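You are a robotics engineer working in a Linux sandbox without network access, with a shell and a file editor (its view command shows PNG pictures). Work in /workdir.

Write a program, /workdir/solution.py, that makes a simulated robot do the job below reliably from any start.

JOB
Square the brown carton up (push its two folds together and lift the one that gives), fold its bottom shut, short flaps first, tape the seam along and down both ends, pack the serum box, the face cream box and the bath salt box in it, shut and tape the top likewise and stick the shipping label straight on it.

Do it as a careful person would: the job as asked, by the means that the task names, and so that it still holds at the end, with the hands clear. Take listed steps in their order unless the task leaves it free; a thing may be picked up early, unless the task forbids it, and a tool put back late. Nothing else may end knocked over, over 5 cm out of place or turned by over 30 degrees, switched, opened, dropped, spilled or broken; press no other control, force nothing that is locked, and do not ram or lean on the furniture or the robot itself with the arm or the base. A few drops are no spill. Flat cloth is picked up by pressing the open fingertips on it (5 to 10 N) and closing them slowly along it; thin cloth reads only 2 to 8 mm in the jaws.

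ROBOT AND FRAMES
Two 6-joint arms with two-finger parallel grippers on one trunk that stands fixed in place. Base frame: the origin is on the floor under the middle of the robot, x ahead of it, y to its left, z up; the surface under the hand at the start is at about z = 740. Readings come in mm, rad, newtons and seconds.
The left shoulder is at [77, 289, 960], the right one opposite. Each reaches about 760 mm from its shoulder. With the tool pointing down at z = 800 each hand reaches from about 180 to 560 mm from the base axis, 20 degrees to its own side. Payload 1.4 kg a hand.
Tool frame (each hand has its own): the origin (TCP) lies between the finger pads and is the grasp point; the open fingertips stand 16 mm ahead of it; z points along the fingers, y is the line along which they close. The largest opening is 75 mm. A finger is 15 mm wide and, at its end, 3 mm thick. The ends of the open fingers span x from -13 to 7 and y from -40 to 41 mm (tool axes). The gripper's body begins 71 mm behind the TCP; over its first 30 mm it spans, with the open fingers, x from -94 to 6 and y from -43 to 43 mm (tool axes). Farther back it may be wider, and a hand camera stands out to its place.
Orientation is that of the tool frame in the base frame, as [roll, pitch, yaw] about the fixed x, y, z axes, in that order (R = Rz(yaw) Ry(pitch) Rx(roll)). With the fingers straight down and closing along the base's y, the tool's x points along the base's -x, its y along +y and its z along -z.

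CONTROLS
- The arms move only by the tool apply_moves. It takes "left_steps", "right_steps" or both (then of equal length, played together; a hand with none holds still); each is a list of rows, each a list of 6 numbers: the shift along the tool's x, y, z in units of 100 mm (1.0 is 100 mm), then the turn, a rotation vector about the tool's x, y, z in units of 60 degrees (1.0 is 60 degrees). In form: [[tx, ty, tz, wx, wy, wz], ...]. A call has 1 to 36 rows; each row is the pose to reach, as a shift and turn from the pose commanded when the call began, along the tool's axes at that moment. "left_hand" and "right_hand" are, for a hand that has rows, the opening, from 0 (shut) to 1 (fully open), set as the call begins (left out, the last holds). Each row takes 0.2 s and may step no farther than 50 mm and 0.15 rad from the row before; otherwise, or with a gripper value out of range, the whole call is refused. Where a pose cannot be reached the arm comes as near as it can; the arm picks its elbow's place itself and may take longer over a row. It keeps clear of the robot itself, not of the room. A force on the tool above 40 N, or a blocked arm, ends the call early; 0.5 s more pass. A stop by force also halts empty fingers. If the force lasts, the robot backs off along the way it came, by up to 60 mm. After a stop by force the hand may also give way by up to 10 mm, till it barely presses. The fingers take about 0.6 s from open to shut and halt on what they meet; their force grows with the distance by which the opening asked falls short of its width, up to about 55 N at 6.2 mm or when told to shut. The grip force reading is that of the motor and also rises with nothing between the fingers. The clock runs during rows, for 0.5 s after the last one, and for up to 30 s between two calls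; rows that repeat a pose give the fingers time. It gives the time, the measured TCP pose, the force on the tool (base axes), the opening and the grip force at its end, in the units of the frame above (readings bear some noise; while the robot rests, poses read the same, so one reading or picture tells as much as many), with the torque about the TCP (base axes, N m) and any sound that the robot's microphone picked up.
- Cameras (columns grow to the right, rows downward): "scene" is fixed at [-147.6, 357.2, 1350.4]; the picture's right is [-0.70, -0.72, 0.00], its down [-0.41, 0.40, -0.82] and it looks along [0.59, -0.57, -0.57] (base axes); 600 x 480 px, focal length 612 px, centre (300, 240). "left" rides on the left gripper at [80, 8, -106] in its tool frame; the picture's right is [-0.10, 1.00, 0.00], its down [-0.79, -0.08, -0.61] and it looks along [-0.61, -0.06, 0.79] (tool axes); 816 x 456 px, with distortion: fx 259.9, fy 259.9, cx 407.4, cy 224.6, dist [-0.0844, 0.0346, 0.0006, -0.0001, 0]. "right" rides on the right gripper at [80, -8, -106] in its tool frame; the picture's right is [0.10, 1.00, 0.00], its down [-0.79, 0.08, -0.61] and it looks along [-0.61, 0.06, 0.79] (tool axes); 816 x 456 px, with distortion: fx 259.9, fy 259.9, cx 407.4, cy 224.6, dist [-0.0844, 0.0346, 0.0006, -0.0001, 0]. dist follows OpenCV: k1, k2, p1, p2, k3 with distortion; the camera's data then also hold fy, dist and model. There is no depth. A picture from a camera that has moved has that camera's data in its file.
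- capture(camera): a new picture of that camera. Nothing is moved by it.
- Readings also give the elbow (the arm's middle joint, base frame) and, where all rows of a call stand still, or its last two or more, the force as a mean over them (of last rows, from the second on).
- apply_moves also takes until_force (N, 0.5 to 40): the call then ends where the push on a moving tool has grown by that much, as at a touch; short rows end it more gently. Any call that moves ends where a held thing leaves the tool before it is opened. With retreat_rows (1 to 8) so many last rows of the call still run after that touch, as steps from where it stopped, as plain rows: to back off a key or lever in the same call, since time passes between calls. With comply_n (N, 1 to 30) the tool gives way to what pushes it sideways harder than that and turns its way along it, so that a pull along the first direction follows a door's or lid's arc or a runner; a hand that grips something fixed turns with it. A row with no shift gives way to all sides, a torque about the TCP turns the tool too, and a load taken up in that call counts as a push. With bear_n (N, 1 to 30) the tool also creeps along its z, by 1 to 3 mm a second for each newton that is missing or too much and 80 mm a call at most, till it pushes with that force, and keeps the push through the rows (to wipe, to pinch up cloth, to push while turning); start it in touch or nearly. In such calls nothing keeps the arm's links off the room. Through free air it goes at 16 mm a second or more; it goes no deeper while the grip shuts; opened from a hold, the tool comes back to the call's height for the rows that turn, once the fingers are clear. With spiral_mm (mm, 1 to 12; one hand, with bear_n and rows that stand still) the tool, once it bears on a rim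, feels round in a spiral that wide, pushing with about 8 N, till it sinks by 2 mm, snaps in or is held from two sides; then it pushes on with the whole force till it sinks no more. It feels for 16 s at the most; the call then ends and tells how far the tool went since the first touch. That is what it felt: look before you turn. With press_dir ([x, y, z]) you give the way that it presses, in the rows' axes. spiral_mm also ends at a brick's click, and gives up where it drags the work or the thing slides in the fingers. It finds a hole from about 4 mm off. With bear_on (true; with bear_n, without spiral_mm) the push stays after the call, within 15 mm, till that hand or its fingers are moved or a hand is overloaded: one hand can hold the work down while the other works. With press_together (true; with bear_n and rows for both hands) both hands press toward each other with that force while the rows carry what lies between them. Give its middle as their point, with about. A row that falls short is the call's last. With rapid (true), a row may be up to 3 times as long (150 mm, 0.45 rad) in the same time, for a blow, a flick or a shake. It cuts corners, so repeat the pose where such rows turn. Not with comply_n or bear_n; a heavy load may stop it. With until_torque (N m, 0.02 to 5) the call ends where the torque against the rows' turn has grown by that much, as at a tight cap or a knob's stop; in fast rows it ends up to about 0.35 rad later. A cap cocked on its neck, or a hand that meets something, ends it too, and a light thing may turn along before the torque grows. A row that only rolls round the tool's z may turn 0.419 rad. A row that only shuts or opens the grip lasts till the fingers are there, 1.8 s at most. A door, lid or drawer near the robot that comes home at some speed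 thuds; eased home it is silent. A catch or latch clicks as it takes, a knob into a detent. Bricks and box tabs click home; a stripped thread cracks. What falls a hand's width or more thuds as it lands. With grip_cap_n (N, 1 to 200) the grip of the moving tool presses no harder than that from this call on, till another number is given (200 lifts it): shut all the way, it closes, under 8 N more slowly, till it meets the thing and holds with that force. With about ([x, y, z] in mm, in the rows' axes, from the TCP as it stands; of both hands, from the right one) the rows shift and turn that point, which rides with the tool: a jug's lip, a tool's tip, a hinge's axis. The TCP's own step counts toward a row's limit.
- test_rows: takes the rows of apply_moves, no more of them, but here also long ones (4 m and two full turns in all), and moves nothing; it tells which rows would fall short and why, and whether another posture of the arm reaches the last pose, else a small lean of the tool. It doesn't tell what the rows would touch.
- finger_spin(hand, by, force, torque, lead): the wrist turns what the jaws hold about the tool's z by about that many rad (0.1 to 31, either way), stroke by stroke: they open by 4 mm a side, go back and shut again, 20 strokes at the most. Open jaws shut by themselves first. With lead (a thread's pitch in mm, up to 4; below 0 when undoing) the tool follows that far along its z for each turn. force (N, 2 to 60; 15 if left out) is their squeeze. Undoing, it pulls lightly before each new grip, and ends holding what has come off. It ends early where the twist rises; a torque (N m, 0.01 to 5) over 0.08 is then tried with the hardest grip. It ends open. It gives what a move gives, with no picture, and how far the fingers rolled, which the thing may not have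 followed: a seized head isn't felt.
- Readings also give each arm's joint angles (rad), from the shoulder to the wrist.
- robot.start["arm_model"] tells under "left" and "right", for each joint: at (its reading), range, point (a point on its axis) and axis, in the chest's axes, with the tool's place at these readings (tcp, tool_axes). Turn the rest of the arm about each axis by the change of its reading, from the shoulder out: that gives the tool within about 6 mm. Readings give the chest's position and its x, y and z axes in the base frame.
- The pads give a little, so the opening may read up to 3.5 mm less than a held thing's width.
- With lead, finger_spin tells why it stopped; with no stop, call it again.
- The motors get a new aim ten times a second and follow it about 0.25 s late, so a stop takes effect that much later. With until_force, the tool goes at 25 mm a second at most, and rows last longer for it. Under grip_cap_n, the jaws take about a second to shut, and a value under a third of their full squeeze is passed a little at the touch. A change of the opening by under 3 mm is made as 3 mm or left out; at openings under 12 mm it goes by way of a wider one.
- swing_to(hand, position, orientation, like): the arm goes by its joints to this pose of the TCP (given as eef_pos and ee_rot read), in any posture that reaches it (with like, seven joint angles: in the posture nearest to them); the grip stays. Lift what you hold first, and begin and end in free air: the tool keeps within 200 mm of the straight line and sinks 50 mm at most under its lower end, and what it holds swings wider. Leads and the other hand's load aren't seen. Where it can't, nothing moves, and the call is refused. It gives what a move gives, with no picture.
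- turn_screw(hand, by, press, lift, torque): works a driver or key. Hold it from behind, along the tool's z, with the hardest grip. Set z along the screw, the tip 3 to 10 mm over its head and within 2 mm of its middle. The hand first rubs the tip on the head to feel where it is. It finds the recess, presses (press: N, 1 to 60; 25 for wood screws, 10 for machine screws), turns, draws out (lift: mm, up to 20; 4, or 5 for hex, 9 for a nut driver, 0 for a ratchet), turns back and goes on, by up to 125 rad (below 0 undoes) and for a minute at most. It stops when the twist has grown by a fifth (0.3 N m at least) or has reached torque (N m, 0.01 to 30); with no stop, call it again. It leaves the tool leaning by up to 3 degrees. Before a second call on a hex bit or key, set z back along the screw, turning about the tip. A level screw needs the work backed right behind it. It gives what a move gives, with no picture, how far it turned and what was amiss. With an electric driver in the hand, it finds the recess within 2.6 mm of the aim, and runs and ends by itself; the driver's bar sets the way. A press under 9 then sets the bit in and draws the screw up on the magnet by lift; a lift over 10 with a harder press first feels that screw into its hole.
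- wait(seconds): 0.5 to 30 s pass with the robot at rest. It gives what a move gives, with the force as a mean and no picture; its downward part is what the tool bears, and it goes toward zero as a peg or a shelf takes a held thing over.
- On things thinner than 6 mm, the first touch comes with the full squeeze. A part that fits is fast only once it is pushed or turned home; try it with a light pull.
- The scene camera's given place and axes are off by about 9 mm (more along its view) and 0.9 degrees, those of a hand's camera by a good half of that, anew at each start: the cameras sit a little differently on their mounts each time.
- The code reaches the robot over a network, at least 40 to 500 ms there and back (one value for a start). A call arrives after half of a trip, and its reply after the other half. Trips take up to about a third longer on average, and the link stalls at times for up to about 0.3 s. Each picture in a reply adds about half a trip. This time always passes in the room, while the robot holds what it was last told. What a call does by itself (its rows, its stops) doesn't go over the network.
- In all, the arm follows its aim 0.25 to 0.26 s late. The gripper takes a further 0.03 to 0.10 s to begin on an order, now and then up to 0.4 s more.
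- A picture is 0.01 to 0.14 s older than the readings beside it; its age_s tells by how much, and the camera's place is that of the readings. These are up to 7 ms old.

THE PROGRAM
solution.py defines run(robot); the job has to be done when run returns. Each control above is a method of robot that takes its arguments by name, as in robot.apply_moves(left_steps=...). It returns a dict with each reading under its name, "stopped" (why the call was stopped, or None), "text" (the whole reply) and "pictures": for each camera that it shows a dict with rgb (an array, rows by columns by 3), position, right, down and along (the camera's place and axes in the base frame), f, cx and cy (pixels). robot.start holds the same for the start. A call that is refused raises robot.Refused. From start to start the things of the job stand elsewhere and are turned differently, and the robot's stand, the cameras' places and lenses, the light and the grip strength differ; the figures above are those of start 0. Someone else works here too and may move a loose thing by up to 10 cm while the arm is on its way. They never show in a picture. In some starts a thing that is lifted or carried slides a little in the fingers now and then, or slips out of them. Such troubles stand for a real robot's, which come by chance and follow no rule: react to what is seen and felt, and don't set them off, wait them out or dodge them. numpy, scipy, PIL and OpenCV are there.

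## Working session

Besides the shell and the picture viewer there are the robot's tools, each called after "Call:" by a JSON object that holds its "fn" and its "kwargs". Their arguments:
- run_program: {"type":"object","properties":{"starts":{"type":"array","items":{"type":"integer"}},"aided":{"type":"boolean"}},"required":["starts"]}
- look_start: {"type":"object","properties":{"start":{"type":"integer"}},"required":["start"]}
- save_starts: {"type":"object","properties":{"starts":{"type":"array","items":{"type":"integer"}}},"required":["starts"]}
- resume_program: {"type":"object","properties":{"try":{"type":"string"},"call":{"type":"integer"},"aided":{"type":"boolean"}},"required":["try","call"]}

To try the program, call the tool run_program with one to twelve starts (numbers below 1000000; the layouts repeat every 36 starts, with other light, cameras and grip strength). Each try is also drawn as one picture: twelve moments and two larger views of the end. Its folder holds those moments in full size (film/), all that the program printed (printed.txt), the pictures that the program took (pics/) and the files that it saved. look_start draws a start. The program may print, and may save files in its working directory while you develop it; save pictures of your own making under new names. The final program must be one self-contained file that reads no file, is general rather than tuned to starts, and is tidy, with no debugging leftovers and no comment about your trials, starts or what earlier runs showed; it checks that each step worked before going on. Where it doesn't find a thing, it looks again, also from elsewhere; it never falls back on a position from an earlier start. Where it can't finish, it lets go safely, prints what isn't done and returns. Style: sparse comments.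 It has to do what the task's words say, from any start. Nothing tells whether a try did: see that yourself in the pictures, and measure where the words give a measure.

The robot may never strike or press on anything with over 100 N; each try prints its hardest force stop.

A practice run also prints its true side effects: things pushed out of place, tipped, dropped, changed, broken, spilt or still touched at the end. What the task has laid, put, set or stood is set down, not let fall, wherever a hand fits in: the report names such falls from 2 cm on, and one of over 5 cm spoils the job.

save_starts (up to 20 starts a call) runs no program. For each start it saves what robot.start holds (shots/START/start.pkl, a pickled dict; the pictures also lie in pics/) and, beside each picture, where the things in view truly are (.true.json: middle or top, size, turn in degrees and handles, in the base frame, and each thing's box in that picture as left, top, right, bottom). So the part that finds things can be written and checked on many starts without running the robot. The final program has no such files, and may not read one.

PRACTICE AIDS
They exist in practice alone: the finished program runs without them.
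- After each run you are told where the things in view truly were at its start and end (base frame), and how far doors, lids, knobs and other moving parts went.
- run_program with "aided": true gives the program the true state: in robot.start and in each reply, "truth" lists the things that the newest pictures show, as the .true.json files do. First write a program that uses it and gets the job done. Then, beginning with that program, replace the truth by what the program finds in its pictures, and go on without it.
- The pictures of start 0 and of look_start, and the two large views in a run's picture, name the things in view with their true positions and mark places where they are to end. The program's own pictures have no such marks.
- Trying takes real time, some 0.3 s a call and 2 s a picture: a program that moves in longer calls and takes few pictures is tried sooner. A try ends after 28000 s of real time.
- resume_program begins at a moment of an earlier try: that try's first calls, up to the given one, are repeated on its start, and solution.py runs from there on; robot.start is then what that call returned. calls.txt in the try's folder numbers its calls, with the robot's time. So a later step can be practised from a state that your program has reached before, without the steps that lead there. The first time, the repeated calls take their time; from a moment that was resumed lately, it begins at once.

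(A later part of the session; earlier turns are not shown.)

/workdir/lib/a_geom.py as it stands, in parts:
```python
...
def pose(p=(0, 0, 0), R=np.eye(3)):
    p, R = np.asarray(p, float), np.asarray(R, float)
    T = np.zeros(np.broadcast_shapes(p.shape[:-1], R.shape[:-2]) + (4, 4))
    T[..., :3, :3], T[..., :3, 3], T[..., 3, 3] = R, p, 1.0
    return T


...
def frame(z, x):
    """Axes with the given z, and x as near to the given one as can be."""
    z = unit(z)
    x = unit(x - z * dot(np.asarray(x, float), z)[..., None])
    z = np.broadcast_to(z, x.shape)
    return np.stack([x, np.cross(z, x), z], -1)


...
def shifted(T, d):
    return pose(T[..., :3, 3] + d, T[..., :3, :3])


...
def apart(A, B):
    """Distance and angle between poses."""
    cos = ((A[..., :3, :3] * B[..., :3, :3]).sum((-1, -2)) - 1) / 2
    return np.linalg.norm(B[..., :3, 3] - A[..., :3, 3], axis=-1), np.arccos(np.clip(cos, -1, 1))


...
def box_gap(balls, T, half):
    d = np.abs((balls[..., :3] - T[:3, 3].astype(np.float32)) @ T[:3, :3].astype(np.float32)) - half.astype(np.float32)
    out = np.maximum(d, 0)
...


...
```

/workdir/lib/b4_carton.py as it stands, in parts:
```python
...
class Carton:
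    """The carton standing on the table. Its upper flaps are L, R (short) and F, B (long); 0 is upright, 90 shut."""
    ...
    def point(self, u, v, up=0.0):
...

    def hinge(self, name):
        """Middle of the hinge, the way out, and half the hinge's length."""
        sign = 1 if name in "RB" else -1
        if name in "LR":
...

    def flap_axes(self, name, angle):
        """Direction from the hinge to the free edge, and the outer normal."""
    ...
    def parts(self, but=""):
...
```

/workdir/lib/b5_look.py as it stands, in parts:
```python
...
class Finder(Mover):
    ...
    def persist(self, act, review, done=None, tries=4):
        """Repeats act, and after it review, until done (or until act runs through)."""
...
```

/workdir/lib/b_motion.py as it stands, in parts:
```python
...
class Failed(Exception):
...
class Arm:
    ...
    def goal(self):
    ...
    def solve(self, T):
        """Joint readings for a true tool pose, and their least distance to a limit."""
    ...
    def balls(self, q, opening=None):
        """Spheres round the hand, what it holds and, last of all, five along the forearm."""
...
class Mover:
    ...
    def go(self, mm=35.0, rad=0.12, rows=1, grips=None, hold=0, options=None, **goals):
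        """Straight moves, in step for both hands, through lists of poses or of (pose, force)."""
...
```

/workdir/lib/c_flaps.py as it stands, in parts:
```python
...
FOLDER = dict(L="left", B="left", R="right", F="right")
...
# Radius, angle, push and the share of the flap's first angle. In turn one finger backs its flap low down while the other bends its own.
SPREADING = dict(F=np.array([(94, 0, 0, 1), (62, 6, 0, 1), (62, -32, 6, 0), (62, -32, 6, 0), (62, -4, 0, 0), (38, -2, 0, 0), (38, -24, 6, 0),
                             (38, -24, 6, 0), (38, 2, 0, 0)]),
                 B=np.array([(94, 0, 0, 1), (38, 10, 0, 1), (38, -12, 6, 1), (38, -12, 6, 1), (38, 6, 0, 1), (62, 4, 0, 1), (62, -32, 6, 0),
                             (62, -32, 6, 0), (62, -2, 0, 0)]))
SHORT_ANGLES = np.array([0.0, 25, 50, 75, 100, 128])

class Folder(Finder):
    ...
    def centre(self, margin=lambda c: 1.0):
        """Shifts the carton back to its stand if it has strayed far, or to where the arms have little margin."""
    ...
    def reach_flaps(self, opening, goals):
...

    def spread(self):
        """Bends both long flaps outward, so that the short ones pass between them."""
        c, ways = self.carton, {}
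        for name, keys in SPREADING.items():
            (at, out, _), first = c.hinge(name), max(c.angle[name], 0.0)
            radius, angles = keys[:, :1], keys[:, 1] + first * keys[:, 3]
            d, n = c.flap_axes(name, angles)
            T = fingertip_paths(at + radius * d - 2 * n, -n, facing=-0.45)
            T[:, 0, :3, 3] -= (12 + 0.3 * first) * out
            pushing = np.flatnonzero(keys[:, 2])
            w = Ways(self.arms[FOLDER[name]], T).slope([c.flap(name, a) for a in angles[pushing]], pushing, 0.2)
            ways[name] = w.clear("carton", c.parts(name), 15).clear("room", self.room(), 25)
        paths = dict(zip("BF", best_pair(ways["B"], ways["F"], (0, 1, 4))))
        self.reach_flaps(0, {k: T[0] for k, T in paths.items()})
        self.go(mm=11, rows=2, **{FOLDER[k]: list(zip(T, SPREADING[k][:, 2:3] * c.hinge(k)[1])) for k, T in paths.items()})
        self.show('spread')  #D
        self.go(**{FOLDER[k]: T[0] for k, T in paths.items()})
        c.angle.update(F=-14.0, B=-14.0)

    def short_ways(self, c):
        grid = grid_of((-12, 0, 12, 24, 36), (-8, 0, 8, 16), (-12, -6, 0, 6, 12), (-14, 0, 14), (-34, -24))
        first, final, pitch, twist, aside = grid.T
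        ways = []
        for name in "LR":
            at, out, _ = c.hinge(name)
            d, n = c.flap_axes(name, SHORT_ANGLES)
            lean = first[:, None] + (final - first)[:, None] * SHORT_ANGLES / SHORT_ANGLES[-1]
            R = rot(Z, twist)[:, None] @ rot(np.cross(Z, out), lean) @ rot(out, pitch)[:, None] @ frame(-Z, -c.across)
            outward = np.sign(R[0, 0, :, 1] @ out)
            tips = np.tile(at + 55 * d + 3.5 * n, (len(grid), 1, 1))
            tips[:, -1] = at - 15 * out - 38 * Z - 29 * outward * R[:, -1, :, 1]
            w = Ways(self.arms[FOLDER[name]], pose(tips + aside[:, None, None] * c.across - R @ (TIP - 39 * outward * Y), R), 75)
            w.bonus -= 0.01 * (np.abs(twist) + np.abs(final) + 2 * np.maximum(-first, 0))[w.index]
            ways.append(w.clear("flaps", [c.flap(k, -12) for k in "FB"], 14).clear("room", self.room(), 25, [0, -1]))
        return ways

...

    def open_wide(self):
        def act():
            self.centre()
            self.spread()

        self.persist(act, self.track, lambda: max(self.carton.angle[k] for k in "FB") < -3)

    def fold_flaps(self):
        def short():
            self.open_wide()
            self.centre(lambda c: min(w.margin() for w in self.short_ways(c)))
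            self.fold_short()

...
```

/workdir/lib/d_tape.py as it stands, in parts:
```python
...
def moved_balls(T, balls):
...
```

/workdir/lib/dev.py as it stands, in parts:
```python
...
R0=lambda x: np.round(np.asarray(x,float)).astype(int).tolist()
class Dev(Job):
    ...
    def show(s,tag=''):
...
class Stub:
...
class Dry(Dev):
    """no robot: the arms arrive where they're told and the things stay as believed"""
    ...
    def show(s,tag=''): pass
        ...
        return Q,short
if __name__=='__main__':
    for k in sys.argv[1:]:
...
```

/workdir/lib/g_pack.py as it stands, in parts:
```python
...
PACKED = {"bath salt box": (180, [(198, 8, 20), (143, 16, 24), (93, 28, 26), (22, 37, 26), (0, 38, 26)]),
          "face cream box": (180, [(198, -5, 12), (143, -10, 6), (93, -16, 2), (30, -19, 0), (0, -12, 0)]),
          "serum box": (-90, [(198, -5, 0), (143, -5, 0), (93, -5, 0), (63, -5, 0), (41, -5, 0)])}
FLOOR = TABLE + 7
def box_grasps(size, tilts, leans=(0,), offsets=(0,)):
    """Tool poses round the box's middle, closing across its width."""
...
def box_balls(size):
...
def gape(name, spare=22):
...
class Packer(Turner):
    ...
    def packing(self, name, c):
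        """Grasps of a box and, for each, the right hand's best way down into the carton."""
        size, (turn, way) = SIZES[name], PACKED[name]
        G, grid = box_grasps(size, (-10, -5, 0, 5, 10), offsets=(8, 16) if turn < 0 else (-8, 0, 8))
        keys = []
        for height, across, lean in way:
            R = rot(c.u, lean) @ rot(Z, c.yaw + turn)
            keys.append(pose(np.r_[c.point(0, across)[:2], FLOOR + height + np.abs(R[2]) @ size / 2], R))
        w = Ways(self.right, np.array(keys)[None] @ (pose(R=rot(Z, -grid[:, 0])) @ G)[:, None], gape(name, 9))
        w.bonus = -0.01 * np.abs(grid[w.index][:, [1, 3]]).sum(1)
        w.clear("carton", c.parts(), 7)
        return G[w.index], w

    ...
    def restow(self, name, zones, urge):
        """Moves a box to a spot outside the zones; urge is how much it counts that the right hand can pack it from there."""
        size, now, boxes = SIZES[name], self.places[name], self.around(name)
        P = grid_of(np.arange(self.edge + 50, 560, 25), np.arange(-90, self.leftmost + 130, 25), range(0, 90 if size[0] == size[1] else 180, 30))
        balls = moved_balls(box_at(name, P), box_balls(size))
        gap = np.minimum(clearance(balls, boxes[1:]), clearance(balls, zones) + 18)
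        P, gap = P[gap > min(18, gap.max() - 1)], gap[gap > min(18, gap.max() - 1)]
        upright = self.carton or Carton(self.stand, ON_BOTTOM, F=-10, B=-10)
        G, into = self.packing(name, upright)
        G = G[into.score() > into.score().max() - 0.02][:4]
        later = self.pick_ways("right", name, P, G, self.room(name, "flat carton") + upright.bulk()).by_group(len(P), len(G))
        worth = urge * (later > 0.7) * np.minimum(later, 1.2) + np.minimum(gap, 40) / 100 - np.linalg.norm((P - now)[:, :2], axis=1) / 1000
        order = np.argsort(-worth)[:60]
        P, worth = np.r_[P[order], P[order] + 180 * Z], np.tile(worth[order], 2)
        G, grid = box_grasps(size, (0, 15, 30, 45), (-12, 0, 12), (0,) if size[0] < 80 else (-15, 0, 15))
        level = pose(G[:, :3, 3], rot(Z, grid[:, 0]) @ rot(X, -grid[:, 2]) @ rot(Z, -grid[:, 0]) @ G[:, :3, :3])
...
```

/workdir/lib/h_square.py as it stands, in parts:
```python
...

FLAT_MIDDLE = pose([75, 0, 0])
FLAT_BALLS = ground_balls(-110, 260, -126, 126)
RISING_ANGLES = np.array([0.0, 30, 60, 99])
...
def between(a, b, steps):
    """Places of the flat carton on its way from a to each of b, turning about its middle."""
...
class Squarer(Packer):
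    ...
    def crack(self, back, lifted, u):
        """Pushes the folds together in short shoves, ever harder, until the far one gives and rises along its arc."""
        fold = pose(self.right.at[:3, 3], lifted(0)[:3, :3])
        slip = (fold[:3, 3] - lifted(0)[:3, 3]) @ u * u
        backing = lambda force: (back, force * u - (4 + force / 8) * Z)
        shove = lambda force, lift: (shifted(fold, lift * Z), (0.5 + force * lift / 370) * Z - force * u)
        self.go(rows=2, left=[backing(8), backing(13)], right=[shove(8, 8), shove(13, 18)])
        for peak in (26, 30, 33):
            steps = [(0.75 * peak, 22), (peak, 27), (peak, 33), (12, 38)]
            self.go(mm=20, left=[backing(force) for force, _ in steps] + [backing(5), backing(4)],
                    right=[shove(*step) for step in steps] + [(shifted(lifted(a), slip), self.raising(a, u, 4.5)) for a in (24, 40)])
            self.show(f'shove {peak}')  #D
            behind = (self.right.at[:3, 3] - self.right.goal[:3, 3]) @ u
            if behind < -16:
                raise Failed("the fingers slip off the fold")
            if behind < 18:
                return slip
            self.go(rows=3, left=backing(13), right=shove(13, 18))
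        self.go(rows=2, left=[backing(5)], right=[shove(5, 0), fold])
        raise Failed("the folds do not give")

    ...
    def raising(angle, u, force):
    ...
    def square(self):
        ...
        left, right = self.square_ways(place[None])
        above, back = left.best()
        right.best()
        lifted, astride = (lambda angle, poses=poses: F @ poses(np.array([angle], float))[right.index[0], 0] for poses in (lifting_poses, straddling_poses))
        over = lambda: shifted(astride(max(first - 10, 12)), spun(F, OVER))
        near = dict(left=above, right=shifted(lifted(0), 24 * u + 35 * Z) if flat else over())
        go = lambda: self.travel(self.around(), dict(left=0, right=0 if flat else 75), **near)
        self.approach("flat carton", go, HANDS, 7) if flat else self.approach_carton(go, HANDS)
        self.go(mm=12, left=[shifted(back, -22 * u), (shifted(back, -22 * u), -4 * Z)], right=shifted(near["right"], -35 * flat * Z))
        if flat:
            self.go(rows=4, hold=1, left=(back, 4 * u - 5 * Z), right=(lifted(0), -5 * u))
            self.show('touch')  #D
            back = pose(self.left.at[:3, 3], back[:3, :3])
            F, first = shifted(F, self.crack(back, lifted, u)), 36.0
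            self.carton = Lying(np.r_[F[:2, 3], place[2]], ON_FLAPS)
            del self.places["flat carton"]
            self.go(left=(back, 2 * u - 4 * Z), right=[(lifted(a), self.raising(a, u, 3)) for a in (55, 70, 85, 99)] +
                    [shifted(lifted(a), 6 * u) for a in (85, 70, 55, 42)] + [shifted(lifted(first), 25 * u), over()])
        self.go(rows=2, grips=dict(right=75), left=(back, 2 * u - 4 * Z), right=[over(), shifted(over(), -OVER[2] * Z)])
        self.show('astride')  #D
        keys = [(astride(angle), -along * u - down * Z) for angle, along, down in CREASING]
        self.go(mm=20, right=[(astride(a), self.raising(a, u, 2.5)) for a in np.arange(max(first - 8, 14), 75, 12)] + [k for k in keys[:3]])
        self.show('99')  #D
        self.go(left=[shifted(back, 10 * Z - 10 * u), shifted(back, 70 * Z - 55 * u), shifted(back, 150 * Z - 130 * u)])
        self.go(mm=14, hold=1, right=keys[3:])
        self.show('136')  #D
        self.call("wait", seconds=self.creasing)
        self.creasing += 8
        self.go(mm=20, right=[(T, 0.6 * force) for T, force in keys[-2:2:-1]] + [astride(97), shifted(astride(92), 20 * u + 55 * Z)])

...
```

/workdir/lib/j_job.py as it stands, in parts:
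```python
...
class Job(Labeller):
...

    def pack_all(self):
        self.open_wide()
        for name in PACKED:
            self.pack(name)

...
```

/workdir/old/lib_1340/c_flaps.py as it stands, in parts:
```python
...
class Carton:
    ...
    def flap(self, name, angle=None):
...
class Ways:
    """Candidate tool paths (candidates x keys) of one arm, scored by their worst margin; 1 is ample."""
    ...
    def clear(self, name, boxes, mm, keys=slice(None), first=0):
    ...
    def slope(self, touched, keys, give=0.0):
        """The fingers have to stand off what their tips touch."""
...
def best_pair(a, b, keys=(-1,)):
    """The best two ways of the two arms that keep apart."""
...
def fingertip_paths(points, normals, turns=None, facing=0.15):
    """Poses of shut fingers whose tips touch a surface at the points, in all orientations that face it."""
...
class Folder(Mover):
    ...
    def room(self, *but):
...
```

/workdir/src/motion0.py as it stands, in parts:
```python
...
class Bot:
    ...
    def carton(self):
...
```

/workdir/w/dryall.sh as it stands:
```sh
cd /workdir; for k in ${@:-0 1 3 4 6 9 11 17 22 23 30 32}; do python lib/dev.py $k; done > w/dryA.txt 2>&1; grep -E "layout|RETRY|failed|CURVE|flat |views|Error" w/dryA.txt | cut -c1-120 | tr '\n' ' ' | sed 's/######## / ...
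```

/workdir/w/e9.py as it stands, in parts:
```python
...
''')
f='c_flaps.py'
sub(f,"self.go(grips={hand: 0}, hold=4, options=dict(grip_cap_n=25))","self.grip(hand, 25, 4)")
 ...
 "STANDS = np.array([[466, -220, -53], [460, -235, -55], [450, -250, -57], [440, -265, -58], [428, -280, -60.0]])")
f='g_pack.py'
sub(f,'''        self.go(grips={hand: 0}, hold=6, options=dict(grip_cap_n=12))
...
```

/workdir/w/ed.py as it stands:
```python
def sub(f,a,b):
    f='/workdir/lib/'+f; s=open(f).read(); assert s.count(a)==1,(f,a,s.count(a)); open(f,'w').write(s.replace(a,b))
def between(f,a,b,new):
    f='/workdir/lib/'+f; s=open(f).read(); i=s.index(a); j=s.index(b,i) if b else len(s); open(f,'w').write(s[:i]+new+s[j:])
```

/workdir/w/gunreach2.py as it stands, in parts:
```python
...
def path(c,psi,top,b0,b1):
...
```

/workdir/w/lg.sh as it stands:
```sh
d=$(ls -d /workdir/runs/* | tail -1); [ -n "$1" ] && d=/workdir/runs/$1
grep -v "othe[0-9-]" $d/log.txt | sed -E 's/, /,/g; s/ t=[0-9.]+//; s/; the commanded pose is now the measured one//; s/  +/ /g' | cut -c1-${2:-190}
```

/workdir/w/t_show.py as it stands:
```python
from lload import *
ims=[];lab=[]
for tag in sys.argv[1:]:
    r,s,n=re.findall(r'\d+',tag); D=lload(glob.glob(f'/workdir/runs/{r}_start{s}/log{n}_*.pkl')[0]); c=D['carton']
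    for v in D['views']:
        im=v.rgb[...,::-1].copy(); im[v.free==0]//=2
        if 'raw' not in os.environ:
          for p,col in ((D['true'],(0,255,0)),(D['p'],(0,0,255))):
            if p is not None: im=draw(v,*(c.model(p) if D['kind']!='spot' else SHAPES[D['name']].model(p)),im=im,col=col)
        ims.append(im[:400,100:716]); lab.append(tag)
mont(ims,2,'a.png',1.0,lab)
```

Call:
{"fn": "resume_program", "kwargs": {"try": "080_start4", "call": 77, "aided": true}}

```text
start 4: the program ran to its end; ended at 186 s after 18 calls; force stops 0; side effects: carton right is still touched; carton left is still touched; picture: runs/081_start4/film.png
truly, at the start (base frame, mm): brown carton middle [407.0, -317.0, 742.0], turned -90.0 degrees; serum box middle [255.0, -20.0, 759.0], turned -150.0 degrees; brown carton inside top [362.0, -317.0, 818.0], turned -90.0 degrees; face cream box middle [351.0, 81.0, 760.0], turned -93.0 degrees; bath salt box middle [383.0, -69.0, 756.0], turned -45.0 degrees; shipping label middle [523.0, -61.0, 815.0], turned -92.0 degrees; brown carton left bottom flap middle [322.0, -282.0, 748.0], turned to 0.0 degrees (shut 90.0, open 0.0); brown carton front bottom flap middle [318.0, -317.0, 742.0], turned to 0.0 degrees (shut 90.0, open 0.0); brown carton left wall middle [407.0, -282.0, 748.0], turned to 2.0 degrees (shut 90.0, open 0.0); brown carton back bottom flap middle [319.0, -467.0, 751.0], turned to 0.0 degrees (shut 90.0, open 0.0); brown carton left top flap middle [492.0, -282.0, 748.0], turned to 0.0 degrees (shut 90.0, open 0.0); brown carton front top flap middle [496.0, -317.0, 742.0], turned to 0.0 degrees (shut 90.0, open 0.0); brown carton back wall middle [407.0, -467.0, 751.0], turned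 to 178.0 degrees (shut 90.0, open 0.0); brown carton right bottom flap middle [323.0, -502.0, 744.0], turned to -0.0 degrees (shut 90.0, open 0.0); face oil bottle middle [600.0, 455.0, 777.0], turned -90.0 degrees; brown carton right wall middle [408.0, -502.0, 744.0], turned to 2.0 degrees (shut 90.0, open 0.0)
truly, at the end (base frame, mm): brown carton middle [424.0, -332.0, 742.0], turned -79.0 degrees; serum box middle [255.0, -20.0, 759.0], turned -150.0 degrees; brown carton inside top [381.0, -341.0, 819.0], turned -79.0 degrees; face cream box middle [351.0, 81.0, 760.0], turned -93.0 degrees; bath salt box middle [370.0, -36.0, 756.0], turned -119.0 degrees; shipping label middle [523.0, -61.0, 815.0], turned -92.0 degrees; brown carton left wall middle [411.0, -266.0, 807.0], turned to 54.4 degrees (shut 90.0, open 0.0); brown carton right wall middle [455.0, -484.0, 803.0], turned to 54.4 degrees (shut 90.0, open 0.0); brown carton left top flap middle [495.0, -249.0, 807.0], turned to -0.1 degrees (shut 90.0, open 0.0); brown carton left bottom flap middle [328.0, -282.0, 807.0], turned to -0.0 degrees (shut 90.0, open 0.0); brown carton back wall middle [442.0, -418.0, 868.0], turned to 125.6 degrees (shut 90.0, open 0.0); brown carton right bottom flap middle [371.0, -501.0, 803.0], turned to -0.1 degrees (shut 90.0, open 0.0); brown carton back bottom flap middle [354.0, -435.0, 868.0], turned to -0.0 degrees (shut 90.0, open 0.0); brown carton back top flap middle [529.0, -401.0, 868.0], turned to -0.1 degrees (shut 90.0, open 0.0); brown carton front top flap middle [512.0, -315.0, 742.0], turned to 0.1 degrees (shut 90.0, open 0.0); brown carton front bottom flap middle [337.0, -349.0, 742.0], turned to 0.1 degrees (shut 90.0, open 0.0)
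truly, parts that move: brown carton left bottom flap turns from 90 (shut) to 0 (open) degrees: 0 at the start, 0 to 0 on the way, -0 at the end; brown carton front bottom flap turns from 90 (shut) to 0 (open) degrees: 0 at the start, 0 to 0.1 on the way, 0.1 at the end; brown carton left wall turns from 90 (shut) to 0 (open) degrees: 2 at the start, 2 to 54.4 on the way, 54.4 at the end; brown carton back bottom flap turns from 90 (shut) to 0 (open) degrees: 0 at the start, 0 to 0 on the way, -0 at the end; brown carton left top flap turns from 90 (shut) to 0 (open) degrees: 0 at the start, -0.1 to 0 on the way, -0.1 at the end; brown carton front top flap turns from 90 (shut) to 0 (open) degrees: 0 at the start, 0 to 0.1 on the way, 0.1 at the end; brown carton back wall turns from 90 (shut) to 0 (open) degrees: 178 at the start, 125.6 to 178 on the way, 125.6 at the end; brown carton right bottom flap turns from 90 (shut) to 0 (open) degrees: -0 at the start, -0.1 to -0 on the way, -0.1 at the end
calls 95 t 185.1 truth used | 0
```

```bash
cd /workdir; bash w/lg.sh "" 230 | head -30
```

```text
 way left l:reac2.7,trun4.1,room1.0
 way right r:reac1.7,trun5.6,room1.0
[79] touch | l p=[386,-219,756] e=[-3,8,0]/2 W=[2,-7,-8] o=0.0 | r p=[456,-596,758] e=[-1,6,-1]/1 W=[-1,4,0] o=0.0
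[80] touch wall 2.0 z 742.0 tilt 0 d=383.4 | l p=[386,-219,756] e=[-3,8,0]/2 W=[2,-7,-8] o=0.0 | r p=[456,-596,758] e=[-1,6,-1]/1 W=[-1,4,0] o=0.0
[82] 13 wall 2.0 z 748.0 tilt 3 d=376.4 | l p=[385,-220,758] e=[-1,-1,2]/0 W=[2,-13,-6] o=0.0 | r p=[456,-590,778] e=[-1,6,2]/1 W=[-2,11,0] o=0.0
[84] peak 26 wall 2.0 z 756.0 tilt 7 d=376.9 | l p=[386,-221,759] e=[0,-2,3]/1 W=[2,-11,-6] o=0.0 | r p=[460,-587,805] e=[3,9,9]/2 W=[-1,10,-2] o=0.0
[86] 40 wall 2.0 z 770.0 tilt 15 d=375.4 | l p=[386,-219,758] e=[0,0,2]/1 W=[1,-7,-5] o=0.0 | r p=[452,-577,853] e=[2,-12,1]/2 W=[-2,9,-2] o=0.0
[88] 55 wall 2.0 z 781.0 tilt 21 d=374.7 | l p=[386,-219,758] e=[0,0,2]/1 W=[1,-5,-5] o=0.0 | r p=[454,-564,888] e=[9,-28,10]/6 W=[-2,8,-2] o=0.0
[91] peak 30 wall 24.3 z 742.0 tilt 0 d=369.3 | l p=[386,-222,758] e=[0,-3,2]/1 W=[2,-11,-5] o=0.0 | r p=[461,-580,812] e=[4,16,16]/4 W=[0,7,-5] o=0.0
[93] 40 wall 39.9 z 742.0 tilt 0 d=357.5 | l p=[386,-221,758] e=[0,-2,2]/1 W=[1,-7,-5] o=0.0 | r p=[444,-562,847] e=[-6,2,-4]/1 W=[-1,7,-1] o=0.0
[95] 55 wall 54.4 z 742.0 tilt 0 d=341.8 | l p=[387,-221,758] e=[1,-1,2]/1 W=[1,-5,-5] o=0.0 | r p=[443,-537,874] e=[-2,-1,-4]/1 W=[-1,4,-1] o=0.0
Traceback (most recent call last):
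 File "/workdir/lib/dev.py",line 15,in logged
 try: (step or s.run)()
 ~~~~~~~~~~~~~~~^^
 File "/workdir/lib/h_square.py",line 172,in square
 F,first = shifted(F,self.crack(back,lifted,u)),36.0
 ~~~~~~~~~~^^^^^^^^^^^^^^^^^
 File "solution.py",line 25,in crack
 if self.truth['brown carton left wall']['now']>35: raise Done
 ^^^^^^^^^^
<run_path>.Done
```

```bash
cd /workdir
cat > w/t_pack2.py <<'E'
import sys; sys.path.insert(0,'/workdir/lib')
from dev import *
j=Dry(Stub()); c=Carton([466,-220,-53],ON_BOTTOM,F=-11,B=-11)
def edges(c):
    out=[]
    for k in 'LRFB':
        at,_,half=c.hinge(k); d,n=c.flap_axes(k,c.angle[k]); out.append(box(at+74*d,frame(n,d),[1,half,2]))
    return out
def ev(name,turn,way,tilt,offset,full=False):
    size=SIZES[name]; G=box_grasps(size,(tilt,),offsets=(offset,))[0][0]
    W=np.array(way,float); s=np.linspace(0,len(W)-1,6*len(W)); W=np.array([np.interp(s,np.arange(len(W)),w) for w in W.T]).T
    T=np.array([pose(np.r_[c.point(al,across)[:2],FLOOR+height+np.abs((R:=rot(c.u,lean)@rot(Z,c.yaw+turn))[2])@size/2],R) for height,along,across,lean in W])
    q,r=j.right.solve(T@G); B=j.right.balls(q,gape(name,9)); B=np.concatenate([B,moved_balls(T,box_balls(size)*[1,1,1,.87]).astype(np.float32)],1)
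    e=np.array([box_gap(B,*b) for b in edges(c)]); g=np.array([box_gap(B,*b) for b in c.parts()])
    if full:
        k=np.unravel_index(g.argmin(),g.shape); return f'edge {e.min((1,2)).round().astype(int).tolist()} side {g.min():.0f} {"LRFBlrfb"[k[0]]}h{W[k[1],0]:.0f}:{k[2]} r{r.min():.2f}'
    return min(e.min(),g.min()+9,r.min()*60)+.05*np.minimum(e.min((1,2)),30).mean()
if __name__=='__main__':
  rng=np.random.default_rng(0)
  for name,turn,way,tilt,off in (("bath salt box",180,[(198,0,8,20),(143,0,16,24),(93,0,28,26),(58,10,33,26),(22,10,37,26),(0,10,38,26)],0,0),
     ("face cream box",180,[(198,0,-5,12),(143,0,-10,6),(93,0,-16,2),(58,10,-18,0),(30,10,-19,0),(0,10,-12,0)],0,0),
     ("serum box",-90,[(198,0,-5,0),(143,0,-5,0),(93,0,-5,0),(63,0,-5,0),(41,0,-5,0)],15,8)):
    print(name,ev(name,turn,way,tilt,off,True))
    W0=np.array(way,float); x=np.r_[tilt,off,W0[:,1:].ravel()]; x0=x.copy()
    free=np.ones(len(x)); free[-2:]=0
    if turn<0: free[2::3]=0; free[4::3]=0; free[-2]=1
    else: free[1]=0
    f=lambda x:ev(name,turn,np.c_[W0[:,0],x[2:].reshape(-1,3)],x[0],x[1])-.01*np.abs(x-x0).sum()-max(abs(x[1])-25,0)
    b=f(x)
    for i in range(1500):
        y=x+free*np.round(rng.standard_normal(len(x))*2.5)*(rng.random(len(x))<.25); v=f(y)
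        if v>=b: x,b=y,v
    W=np.c_[W0[:,0],x[2:].reshape(-1,3)]; print('  ',x[:2],R0(W))
    for d in(-10,-5,0,5,10): print('     ',x[0]+d,ev(name,turn,W,x[0]+d,x[1],True))
E
python w/t_pack2.py
```

```text
Traceback (most recent call last):
  File "/workdir/w/t_pack2.py", line 23, in <module>
    print(name,ev(name,turn,way,tilt,off,True))
               ~~^^^^^^^^^^^^^^^^^^^^^^^^^^^^^
  File "/workdir/w/t_pack2.py", line 12, in ev
    T=np.array([pose(np.r_[c.point(al,across)[:2],FLOOR+height+np.abs((R:=rot(c.u,lean)@rot(Z,c.yaw+turn))[2])@size/2],R) for height,along,across,lean in W])
                                   ^^
NameError: name 'al' is not defined. Did you mean: 'all'?
```

```bash
cd /workdir; sed -i 's/for height,along,across,lean in W/for height,al,across,lean in W/' w/t_pack2.py; time python w/t_pack2.py
```

```text
bath salt box edge [11, 5, 5, 34] side 5 rh13:29 r0.49
   [-2.  0.] [[198, 0, 8, 20], [143, 0, 16, 24], [93, 0, 28, 26], [58, 1, 33, 26], [22, 10, 37, 26], [0, 10, 38, 26]]
      -12.0 edge [38, -23, 8, 28] side -23 rh0:32 r0.31
      -7.0 edge [26, -8, 6, 30] side -8 rh0:32 r0.39
      -2.0 edge [15, 6, 5, 33] side 2 rh6:30 r0.46
      3.0 edge [3, 11, 5, 35] side 3 lh32:33 r0.52
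      8.0 edge [-8, 18, 5, 37] side -8 lh37:33 r0.58
face cream box edge [11, 5, 13, 49] side 2 fh30:14 r0.28
   [1. 0.] [[198, 0, -5, 12], [143, 0, -9, 6], [93, 1, -16, 2], [58, 3, -18, -1], [30, 7, -19, 1], [0, 15, -12, 0]]
      -9.0 edge [35, -8, 13, 48] side -13 rh0:28 r0.15
      -4.0 edge [22, 4, 14, 48] side -6 rh0:28 r0.22
      1.0 edge [10, 10, 14, 48] side 1 rh0:29 r0.29
      6.0 edge [-2, 17, 14, 48] side -2 lh21:33 r0.35
      11.0 edge [-13, 23, 14, 48] side -13 lh26:33 r0.41
serum box edge [61, 61, 5, 24] side 5 fh41:34 r0.34
   [11. 25.] [[198, 0, -9, 0], [143, 0, -5, 0], [93, 0, -5, 0], [63, 0, -5, 0], [41, 0, -12, 0]]
      1.0 edge [61, 61, 17, 27] side 8 Fh41:45 r0.04
      6.0 edge [61, 61, 18, 32] side 8 Fh41:45 r0.16
      11.0 edge [61, 61, 17, 37] side 8 Fh41:45 r0.28
      16.0 edge [61, 61, 12, 39] side 8 Fh41:45 r0.39
      21.0 edge [61, 61, 9, 39] side 8 Fh41:45 r0.50
real	0m24.713s
user	0m24.820s
sys	0m0.072s
```

```bash
cd /workdir/w; cat > e10.py <<'E'
from ed import *
sub('h_square.py','FLAT_MIDDLE = pose([75, 0, 0])\n','')
sub('h_square.py','''        self.go(rows=2, left=[backing(8), backing(13)], right=[shove(8, 8), shove(13, 18)])
        for peak in (26, 30, 33):
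            steps = [(0.75 * peak, 22), (peak, 27), (peak, 33), (12, 38)]
            self.go(mm=20, left=[backing(force) for force, _ in steps] + [backing(5), backing(4)],
                    right=[shove(*step) for step in steps] + [(shifted(lifted(a), slip), self.raising(a, u, 4.5)) for a in (24, 40)])
            self.show(f'shove {peak}')  #D
            behind = (self.right.at[:3, 3] - self.right.goal[:3, 3]) @ u
            if behind < -16:
                raise Failed("the fingers slip off the fold")
            if behind < 18:
                return slip
''','''        width = apart(self.left.at, self.right.at)[0]
        self.go(rows=2, left=[backing(8), backing(13)], right=[shove(8, 8), shove(13, 18)])
        for peak, rows in ((30, 2), (32, 3), (34, 3)):
            steps = [(0.75 * peak, 22), *[(peak, lift) for lift in np.linspace(27, 33, rows)], (12, 38)]
            self.go(mm=20, left=[backing(force) for force, _ in steps] + [backing(7), backing(7)],
                    right=[shove(*step) for step in steps] + [(shifted(lifted(a), slip), self.raising(a, u, 7)) for a in (24, 40)])
            narrower = width - apart(self.left.at, self.right.at)[0]
            self.show(f'shove {peak} {narrower:.0f}')  #D
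            if narrower > 48:
                raise Failed("the fingers slip off the fold")
            if narrower > 16:
                return slip
''')
sub('h_square.py','''        self.go(mm=12, left=[shifted(back, -22 * u), (shifted(back, -22 * u), -4 * Z)], right=shifted(near["right"], -35 * flat * Z))
''','''        self.go(mm=14, left=shifted(back, 8 * Z - 22 * u), right=shifted(near["right"], -27 * flat * Z))
        self.go(mm=4, left=[shifted(back, -22 * u), (shifted(back, -22 * u), -4 * Z)], right=shifted(near["right"], -35 * flat * Z))
''')
sub('h_square.py','''        self.go(mm=14, hold=1, right=keys[3:])
''','''        self.go(mm=14, right=keys[3:-1])
        self.go(mm=5, hold=1, right=keys[-1])
''')
between('c_flaps.py','SPREADING = dict(F=','SHORT_ANGLES','''SPREADING = dict(right=np.array([(94, 0, 0, 1), (62, 6, 0, 1), (62, -32, 6, 0), (62, -32, 6, 0), (62, -4, 0, 0), (38, -2, 0, 0), (38, -24, 6, 0),
                                 (38, -24, 6, 0), (38, 2, 0, 0)]),
                 left=np.array([(94, 0, 0, 1), (38, 10, 0, 1), (38, -12, 6, 1), (38, -12, 6, 1), (38, 6, 0, 1), (62, 4, 0, 1), (62, -32, 6, 0),
                                (62, -32, 6, 0), (62, -2, 0, 0)]))
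''')
between('c_flaps.py','    def spread(self):','    def short_ways','''    def spread(self, names):
        """Bends two opposite flaps outward, the left hand's named first."""
        c, ways, forces = self.carton, [], {}
        for name in names:
            keys, (at, out, half), first = SPREADING[FOLDER[name]], c.hinge(name), max(c.angle[name], 0.0)
            radius, angles, forces[name] = keys[:, :1], keys[:, 1] + first * keys[:, 3], keys[:, 2:3] * out * half / 110
            d, n = c.flap_axes(name, angles)
            T = fingertip_paths(at + radius * d - 2 * n, -n, facing=-0.45)
            T[:, 0, :3, 3] -= (12 + 0.3 * first) * out
            pushing = np.flatnonzero(keys[:, 2])
            w = Ways(self.arms[FOLDER[name]], T).slope([c.flap(name, a) for a in angles[pushing]], pushing, 0.2)
            ways.append(w.clear("carton", c.parts(name), 15).clear("room", self.room(), 25))
        paths = dict(zip(names, best_pair(*ways, (0, 1, 4))))
        self.reach_flaps(0, {k: T[0] for k, T in paths.items()})
        self.go(mm=11, rows=2, **{FOLDER[k]: list(zip(T, forces[k])) for k, T in paths.items()})
        self.show('spread')  #D
        self.go(**{FOLDER[k]: T[0] for k, T in paths.items()})
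        c.angle.update(dict.fromkeys(names, -14.0))

''')
sub('c_flaps.py','''            d, n = c.flap_axes(name, SHORT_ANGLES)
            lean''','''            d, n = c.flap_axes(name, np.r_[min(c.angle[name], 0), SHORT_ANGLES[1:]])
            lean''')
sub('c_flaps.py','''    def open_wide(self):
        def act():
            self.centre()
            self.spread()

        self.persist(act, self.track, lambda: max(self.carton.angle[k] for k in "FB") < -3)
''','''    def open_wide(self, names):
        def act():
            self.centre()
            self.spread(names)

        self.persist(act, self.track, lambda: max(self.carton.angle[k] for k in names) < -3)
''')
sub('c_flaps.py','''            self.open_wide()
''','''            self.open_wide("BF")
''')
sub('j_job.py','''        self.open_wide()
        for name in PACKED:
''','''        for name in PACKED:
''')
sub('g_pack.py','''        def act():
            self.centre()
            if self.pack_plan''','''        def act():
            self.open_wide("BF")
            self.open_wide("LR")
            self.centre()
            if self.pack_plan''')
sub('g_pack.py','''        G, grid = box_grasps(size, (-10, -5, 0, 5, 10), offsets=(8, 16) if turn < 0 else (-8, 0, 8))
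''','''        G, grid = box_grasps(size, (-5, 0, 5, 10, 15), offsets=(12, 22) if turn < 0 else (-10, -5, 0))
''')
sub('g_pack.py','''        w.clear("carton", c.parts(), 7)''','''        w.clear("carton", c.parts(), 10)''')
sub('g_pack.py','''Carton(self.stand, ON_BOTTOM, F=-10, B=-10)''','''Carton(self.stand, ON_BOTTOM, **dict.fromkeys("LRFB", -12))''')
sub('g_pack.py','''        upright = self.carton or Carton''','''        upright = self.carton or Carton''')
sub('g_pack.py','''(63, -5, 0), (41, -5, 0)])}''','''(63, -5, 0), (41, -7, 0)])}''')
sub('j_job.py','''    def pack_all(self):
''','''    def pack_all(self):
''')
E
python e10.py; cd ..; bash w/dryall.sh 0 4 23; grep -E "pack|pair" w/dryA.txt | cut -c1-170 | head -40
```

```text
layout 0 flat [471,-199,-131] [463,-224,-74] 1.3 views 78 calls 237 t 696.4 
layout 4 flat [407,-317,-90] [430,-340,-77] 0.8 views 78 calls 240 t 707.5 
layout 23 flat [335,-254,-57] [439,-323,-79] 1.1 views 78 calls 240 t 719.5 
    pair 97 l:reac2.0,trun5.6,room3.0,slop2.3 r:reac1.9,trun4.9,room3.9,slop3.1
    pair 54 l:reac1.7,trun8.0,slop1.0,cart1.4,room4.7 r:reac1.4,trun6.9,slop1.3,cart2.1,room8.0
    pair 114 l:reac1.4,trun5.6,flap1.8,room4.8 r:reac0.9,trun8.0,flap1.0,room3.0
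[114] t=323.1 real=9 cpu=10    ===== packing the boxes
    pair 108 l:reac3.1,trun8.0,slop1.0,cart1.4,room2.7 r:reac1.3,trun7.6,slop1.6,cart2.4,room5.5
    pair 54 l:reac0.5,trun5.0,slop0.6,cart2.3,room5.3 r:reac3.1,trun8.0,slop2.1,cart2.2,room5.3
    pack bath salt box r:reac1.4,trun6.0,room1.3,into1.3 r:reac1.9,trun8.0,cart0.7
    pack bath salt box r:reac1.4,trun6.0,room1.3,into1.3 r:reac1.9,trun8.0,cart0.7
    pack face cream box r:reac-1.0,trun8.0,room0.5,into0.3 r:reac0.8,trun8.0,cart0.1
    pack face cream box r:reac1.3,trun5.9,room2.1,into1.3 r:reac1.3,trun8.0,cart0.5
    pack serum box r:reac2.8,trun4.4,room1.8,into1.3 r:reac1.4,trun7.8,cart1.1
    pack serum box r:reac2.8,trun4.4,room1.8,into1.3 r:reac1.4,trun7.8,cart1.1
    pair 123 l:reac2.0,trun4.4,flap1.8,room1.9 r:reac1.5,trun8.0,flap1.8,room1.8
    pair 163 l:reac1.8,trun3.7,room2.9,slop1.8 r:reac2.6,trun8.0,room4.2,slop3.1
    pair 65 l:reac2.2,trun8.0,slop0.8,cart1.3,room2.1 r:reac1.5,trun3.2,slop1.7,cart2.1,room8.0
    pair 121 l:reac1.2,trun4.3,flap0.6,room4.8 r:reac1.2,trun8.0,flap1.5,room3.0
[115] t=337.0 real=9 cpu=10    ===== packing the boxes
    pair 71 l:reac1.0,trun8.0,slop0.9,cart1.3,room3.3 r:reac1.6,trun5.5,slop1.8,cart2.4,room5.5
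    pair 107 l:reac0.5,trun2.3,slop0.7,cart1.4,room4.9 r:reac2.2,trun8.0,slop1.5,cart2.0,room5.4
    pack bath salt box r:reac2.3,trun6.9,room1.3,into1.2 r:reac2.1,trun7.7,cart0.7
    pack bath salt box r:reac2.3,trun6.9,room1.3,into1.2 r:reac2.1,trun7.7,cart0.7
    pack face cream box r:reac1.5,trun4.1,room2.1,into1.3 r:reac1.6,trun8.0,cart0.5
    pack face cream box r:reac1.5,trun4.1,room2.1,into1.3 r:reac1.6,trun8.0,cart0.5
    pack serum box r:reac2.8,trun0.5,room1.9,into-0.2 r:reac0.4,trun7.4,cart0.7
    pack serum box r:reac3.7,trun2.2,room1.8,into1.3 r:reac1.3,trun6.2,cart1.3
    pair 133 l:reac1.9,trun2.8,flap1.8,room1.9 r:reac1.6,trun8.0,flap1.8,room1.8
    pair 214 l:reac1.3,trun2.5,room2.0,slop2.3 r:reac2.1,trun8.0,room3.6,slop3.1
    pair 50 l:reac0.8,trun8.0,slop0.9,cart1.3,room4.6 r:reac1.5,trun5.3,slop1.3,cart2.4,room8.0
    pair 118 l:reac1.2,trun4.7,flap1.7,room4.5 r:reac1.1,trun8.0,flap1.0,room3.2
[110] t=334.4 real=9 cpu=9    ===== packing the boxes
    pair 56 l:reac2.7,trun7.9,slop1.4,cart1.0,room3.2 r:reac0.9,trun6.5,slop1.4,cart2.4,room5.5
    pair 86 l:reac0.5,trun2.5,slop1.1,cart0.2,room3.8 r:reac2.4,trun8.0,slop1.7,cart2.1,room3.3
    pack bath salt box r:reac2.2,trun7.5,room-0.2,into0.9 r:reac2.3,trun8.0,cart0.7
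    pack bath salt box r:reac2.3,trun5.8,room1.3,into1.3 r:reac2.0,trun8.0,cart0.7
    pack face cream box r:reac0.5,trun7.9,room1.9,into-0.3 r:reac1.7,trun8.0,cart-0.2
    pack face cream box r:reac1.2,trun5.0,room2.1,into1.3 r:reac1.5,trun8.0,cart0.5
    pack serum box r:reac3.4,trun1.9,room1.8,into1.3 r:reac1.1,trun7.2,cart1.3
    pack serum box r:reac3.4,trun1.9,room1.8,into1.3 r:reac1.1,trun7.2,cart1.3
    pair 129 l:reac2.1,trun4.1,flap1.8,room1.9 r:reac1.3,trun8.0,flap1.8,room1.8
```

```bash
cd /workdir/w; time python t_trk.py '080_*'
```

```text
*080_0@109 C [7,0,0,0,-113,0,2,2] 0.64 167 [(0.61),(0.61),(0.58),(0.64)] 9s
*080_0@133 C [3,-3,0,-1,-10,1,1,-2] 0.68 179 [(0.67),(0.68),(0.58),(0.68)] 8s
*080_1@77 L [0,-11,0,-4,-2,4,15,0] 0.63 168 [(0.63),(0.58),(0.42),(0.36)] 8s
*080_1@90 L [1,10,0,5,7,-10,0,-5] 0.65 156 [(0.65),(0.56),(0.41),(0.47)] 8s
*080_1@121 C [2,-3,0,-1,-92,-1,2,-4] 0.65 171 [(0.61),(0.62),(0.62),(0.65)] 8s
*080_1@177 C [3,-2,0,0,-3,-3,-7,-20] 0.51 367 [(0.51),(0.5),(0.45),(0.44)] 14s
*080_1@208 C [3,-2,0,2,0,1,-10,-28] 0.48 360 [(0.48),(0.46),(0.45),(0.42)] 13s
*080_1@236 C [3,-2,2,2,0,0,-9,-1] 0.54 153 [(0.54),(0.49),(0.47),(0.47)] 8s
*080_1@239 C [3,-1,1,2,0,0,-11,-1] 0.53 291 [(0.53),(0.48),(0.46),(0.45)] 14s
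*080_1@270 C [4,-3,1,1,0,-1,-11,-20] 0.52 173 [(0.52),(0.52),(0.49),(0.44)] 8s
*080_9@143 C [5,-3,0,0,-80,1,-1,2] 0.61 181 [(0.61),(0.49),(0.55),(0.45)] 8s
*080_17@91 C [2,-1,1,1,-9,-1,-1,-2] 0.69 180 [(0.69),(0.6),(0.62),(0.62)] 8s
*080_17@138 C [1,-1,0,0,-28,-14,-4,-2] 0.73 146 [(0.7),(0.73)] 3s
*080_17@161 C [2,-1,0,1,-36,-19,-4,-2] 0.69 138 [(0.67),(0.68),(0.67),(0.69)] 7s
*080_17@207 C [3,-1,0,1,-20,-76,-5,-3] 0.64 150 [(0.63),(0.64),(0.63),(0.5)] 6s
*080_23@126 C [3,0,1,1,-86,6,-2,0] 0.71 175 [(0.68),(0.63),(0.63),(0.71)] 5s
*080_30@133 C [1,-2,0,0,0,-13,0,-3] 0.61 181 [(0.61),(0.61),(0.55),(0.56)] 6s
*080_30@161 C [2,-1,-1,0,0,-1,-19,-4] 0.57 159 [(0.57),(0.47),(0.49),(0.48)] 5s
*080_30@189 C [25,13,0,0,0,0,1,2] 0.55 159 [(0.55),(0.55),(0.52),(0.53)] 6s
*080_30@217 C [2,-1,-1,0,0,0,-19,-2] 0.60 161 [(0.6),(0.53),(0.52),(0.51)] 8s
*080_30@245 C [2,0,-1,0,-11,-29,-8,-75] 0.52 202 [(0.51),(0.52),(0.46),(0.45)] 9s
*080_32@150 C [2,-3,0,0,-87,-3,0,-3] 0.60 163 [(0.57),(0.55),(0.56),(0.6)] 5s
*080_32@175 C [0,-4,0,1,-87,-2,-65,-1] 0.62 167 [(0.6),(0.62),(0.57),(0.6)] 6s
*080_32@203 C [4,-1,0,1,-10,-67,-44,-40] 0.54 177 [(0.52),(0.54),(0.47),(0.47)] 6s
*080_32@231 C [1,-3,0,-1,-19,-10,-110,-21] 0.53 199 [(0.51),(0.5),(0.53),(0.5)] 6s
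*080_32@241 C [3,-1,0,1,0,-1,-12,-21] 0.52 180 [(0.52),(0.51),(0.45),(0.45)] 5s
*080_32@267 C [4,-2,1,1,0,0,-10,-5] 0.63 150 [(0.63),(0.55),(0.52),(0.46)] 5s
*080_32@297 C [0,-4,0,0,-1,0,0,82] 0.66 161 [(0.66),(0.58),(0.66),(0.62)] 5s
*080_32@305 C [1,-2,0,0,-1,87,3,82] 0.66 155 [(0.66),(0.65),(0.66),(0.65)] 5s
*080_32@493 C [1,-3,0,-1,-2,-1,2,42] 0.61 171 [(0.6),(0.56),(0.56),(0.61)] 7s
good shares [0.48, 0.54, 0.55, 0.56, 0.56, 0.59, 0.61, 0.61, 0.61, 0.61, 0.62, 0.63, 0.63, 0.63, 0.64, 0.65, 0.65, 0.65, 0.65, 0.65, 0.66, 0.66, 0.66, 0.66, 0.67, 0.67, 0.67, 0.67, 0.68, 0.68, 0.68, 0.68, 0.69, 0.69, 0.69, 0.69, 0.69, 0.69, 0.7, 0.7, 0.7, 0.7, 0.71, 0.71, 0.72, 0.72, 0.72, 0.72, 0.72, 0.73, 0.73, 0.74, 0.74, 0.74, 0.74, 0.74, 0.74, 0.74, 0.75, 0.75, 0.76, 0.78, 0.81, 0.82] 94
real	5m16.069s
user	10m2.418s
sys	0m0.818s
```

```bash
cd /workdir/w; python t_show.py 080_0@109 080_32@297 080_1@208
```

```text
(no output)
```

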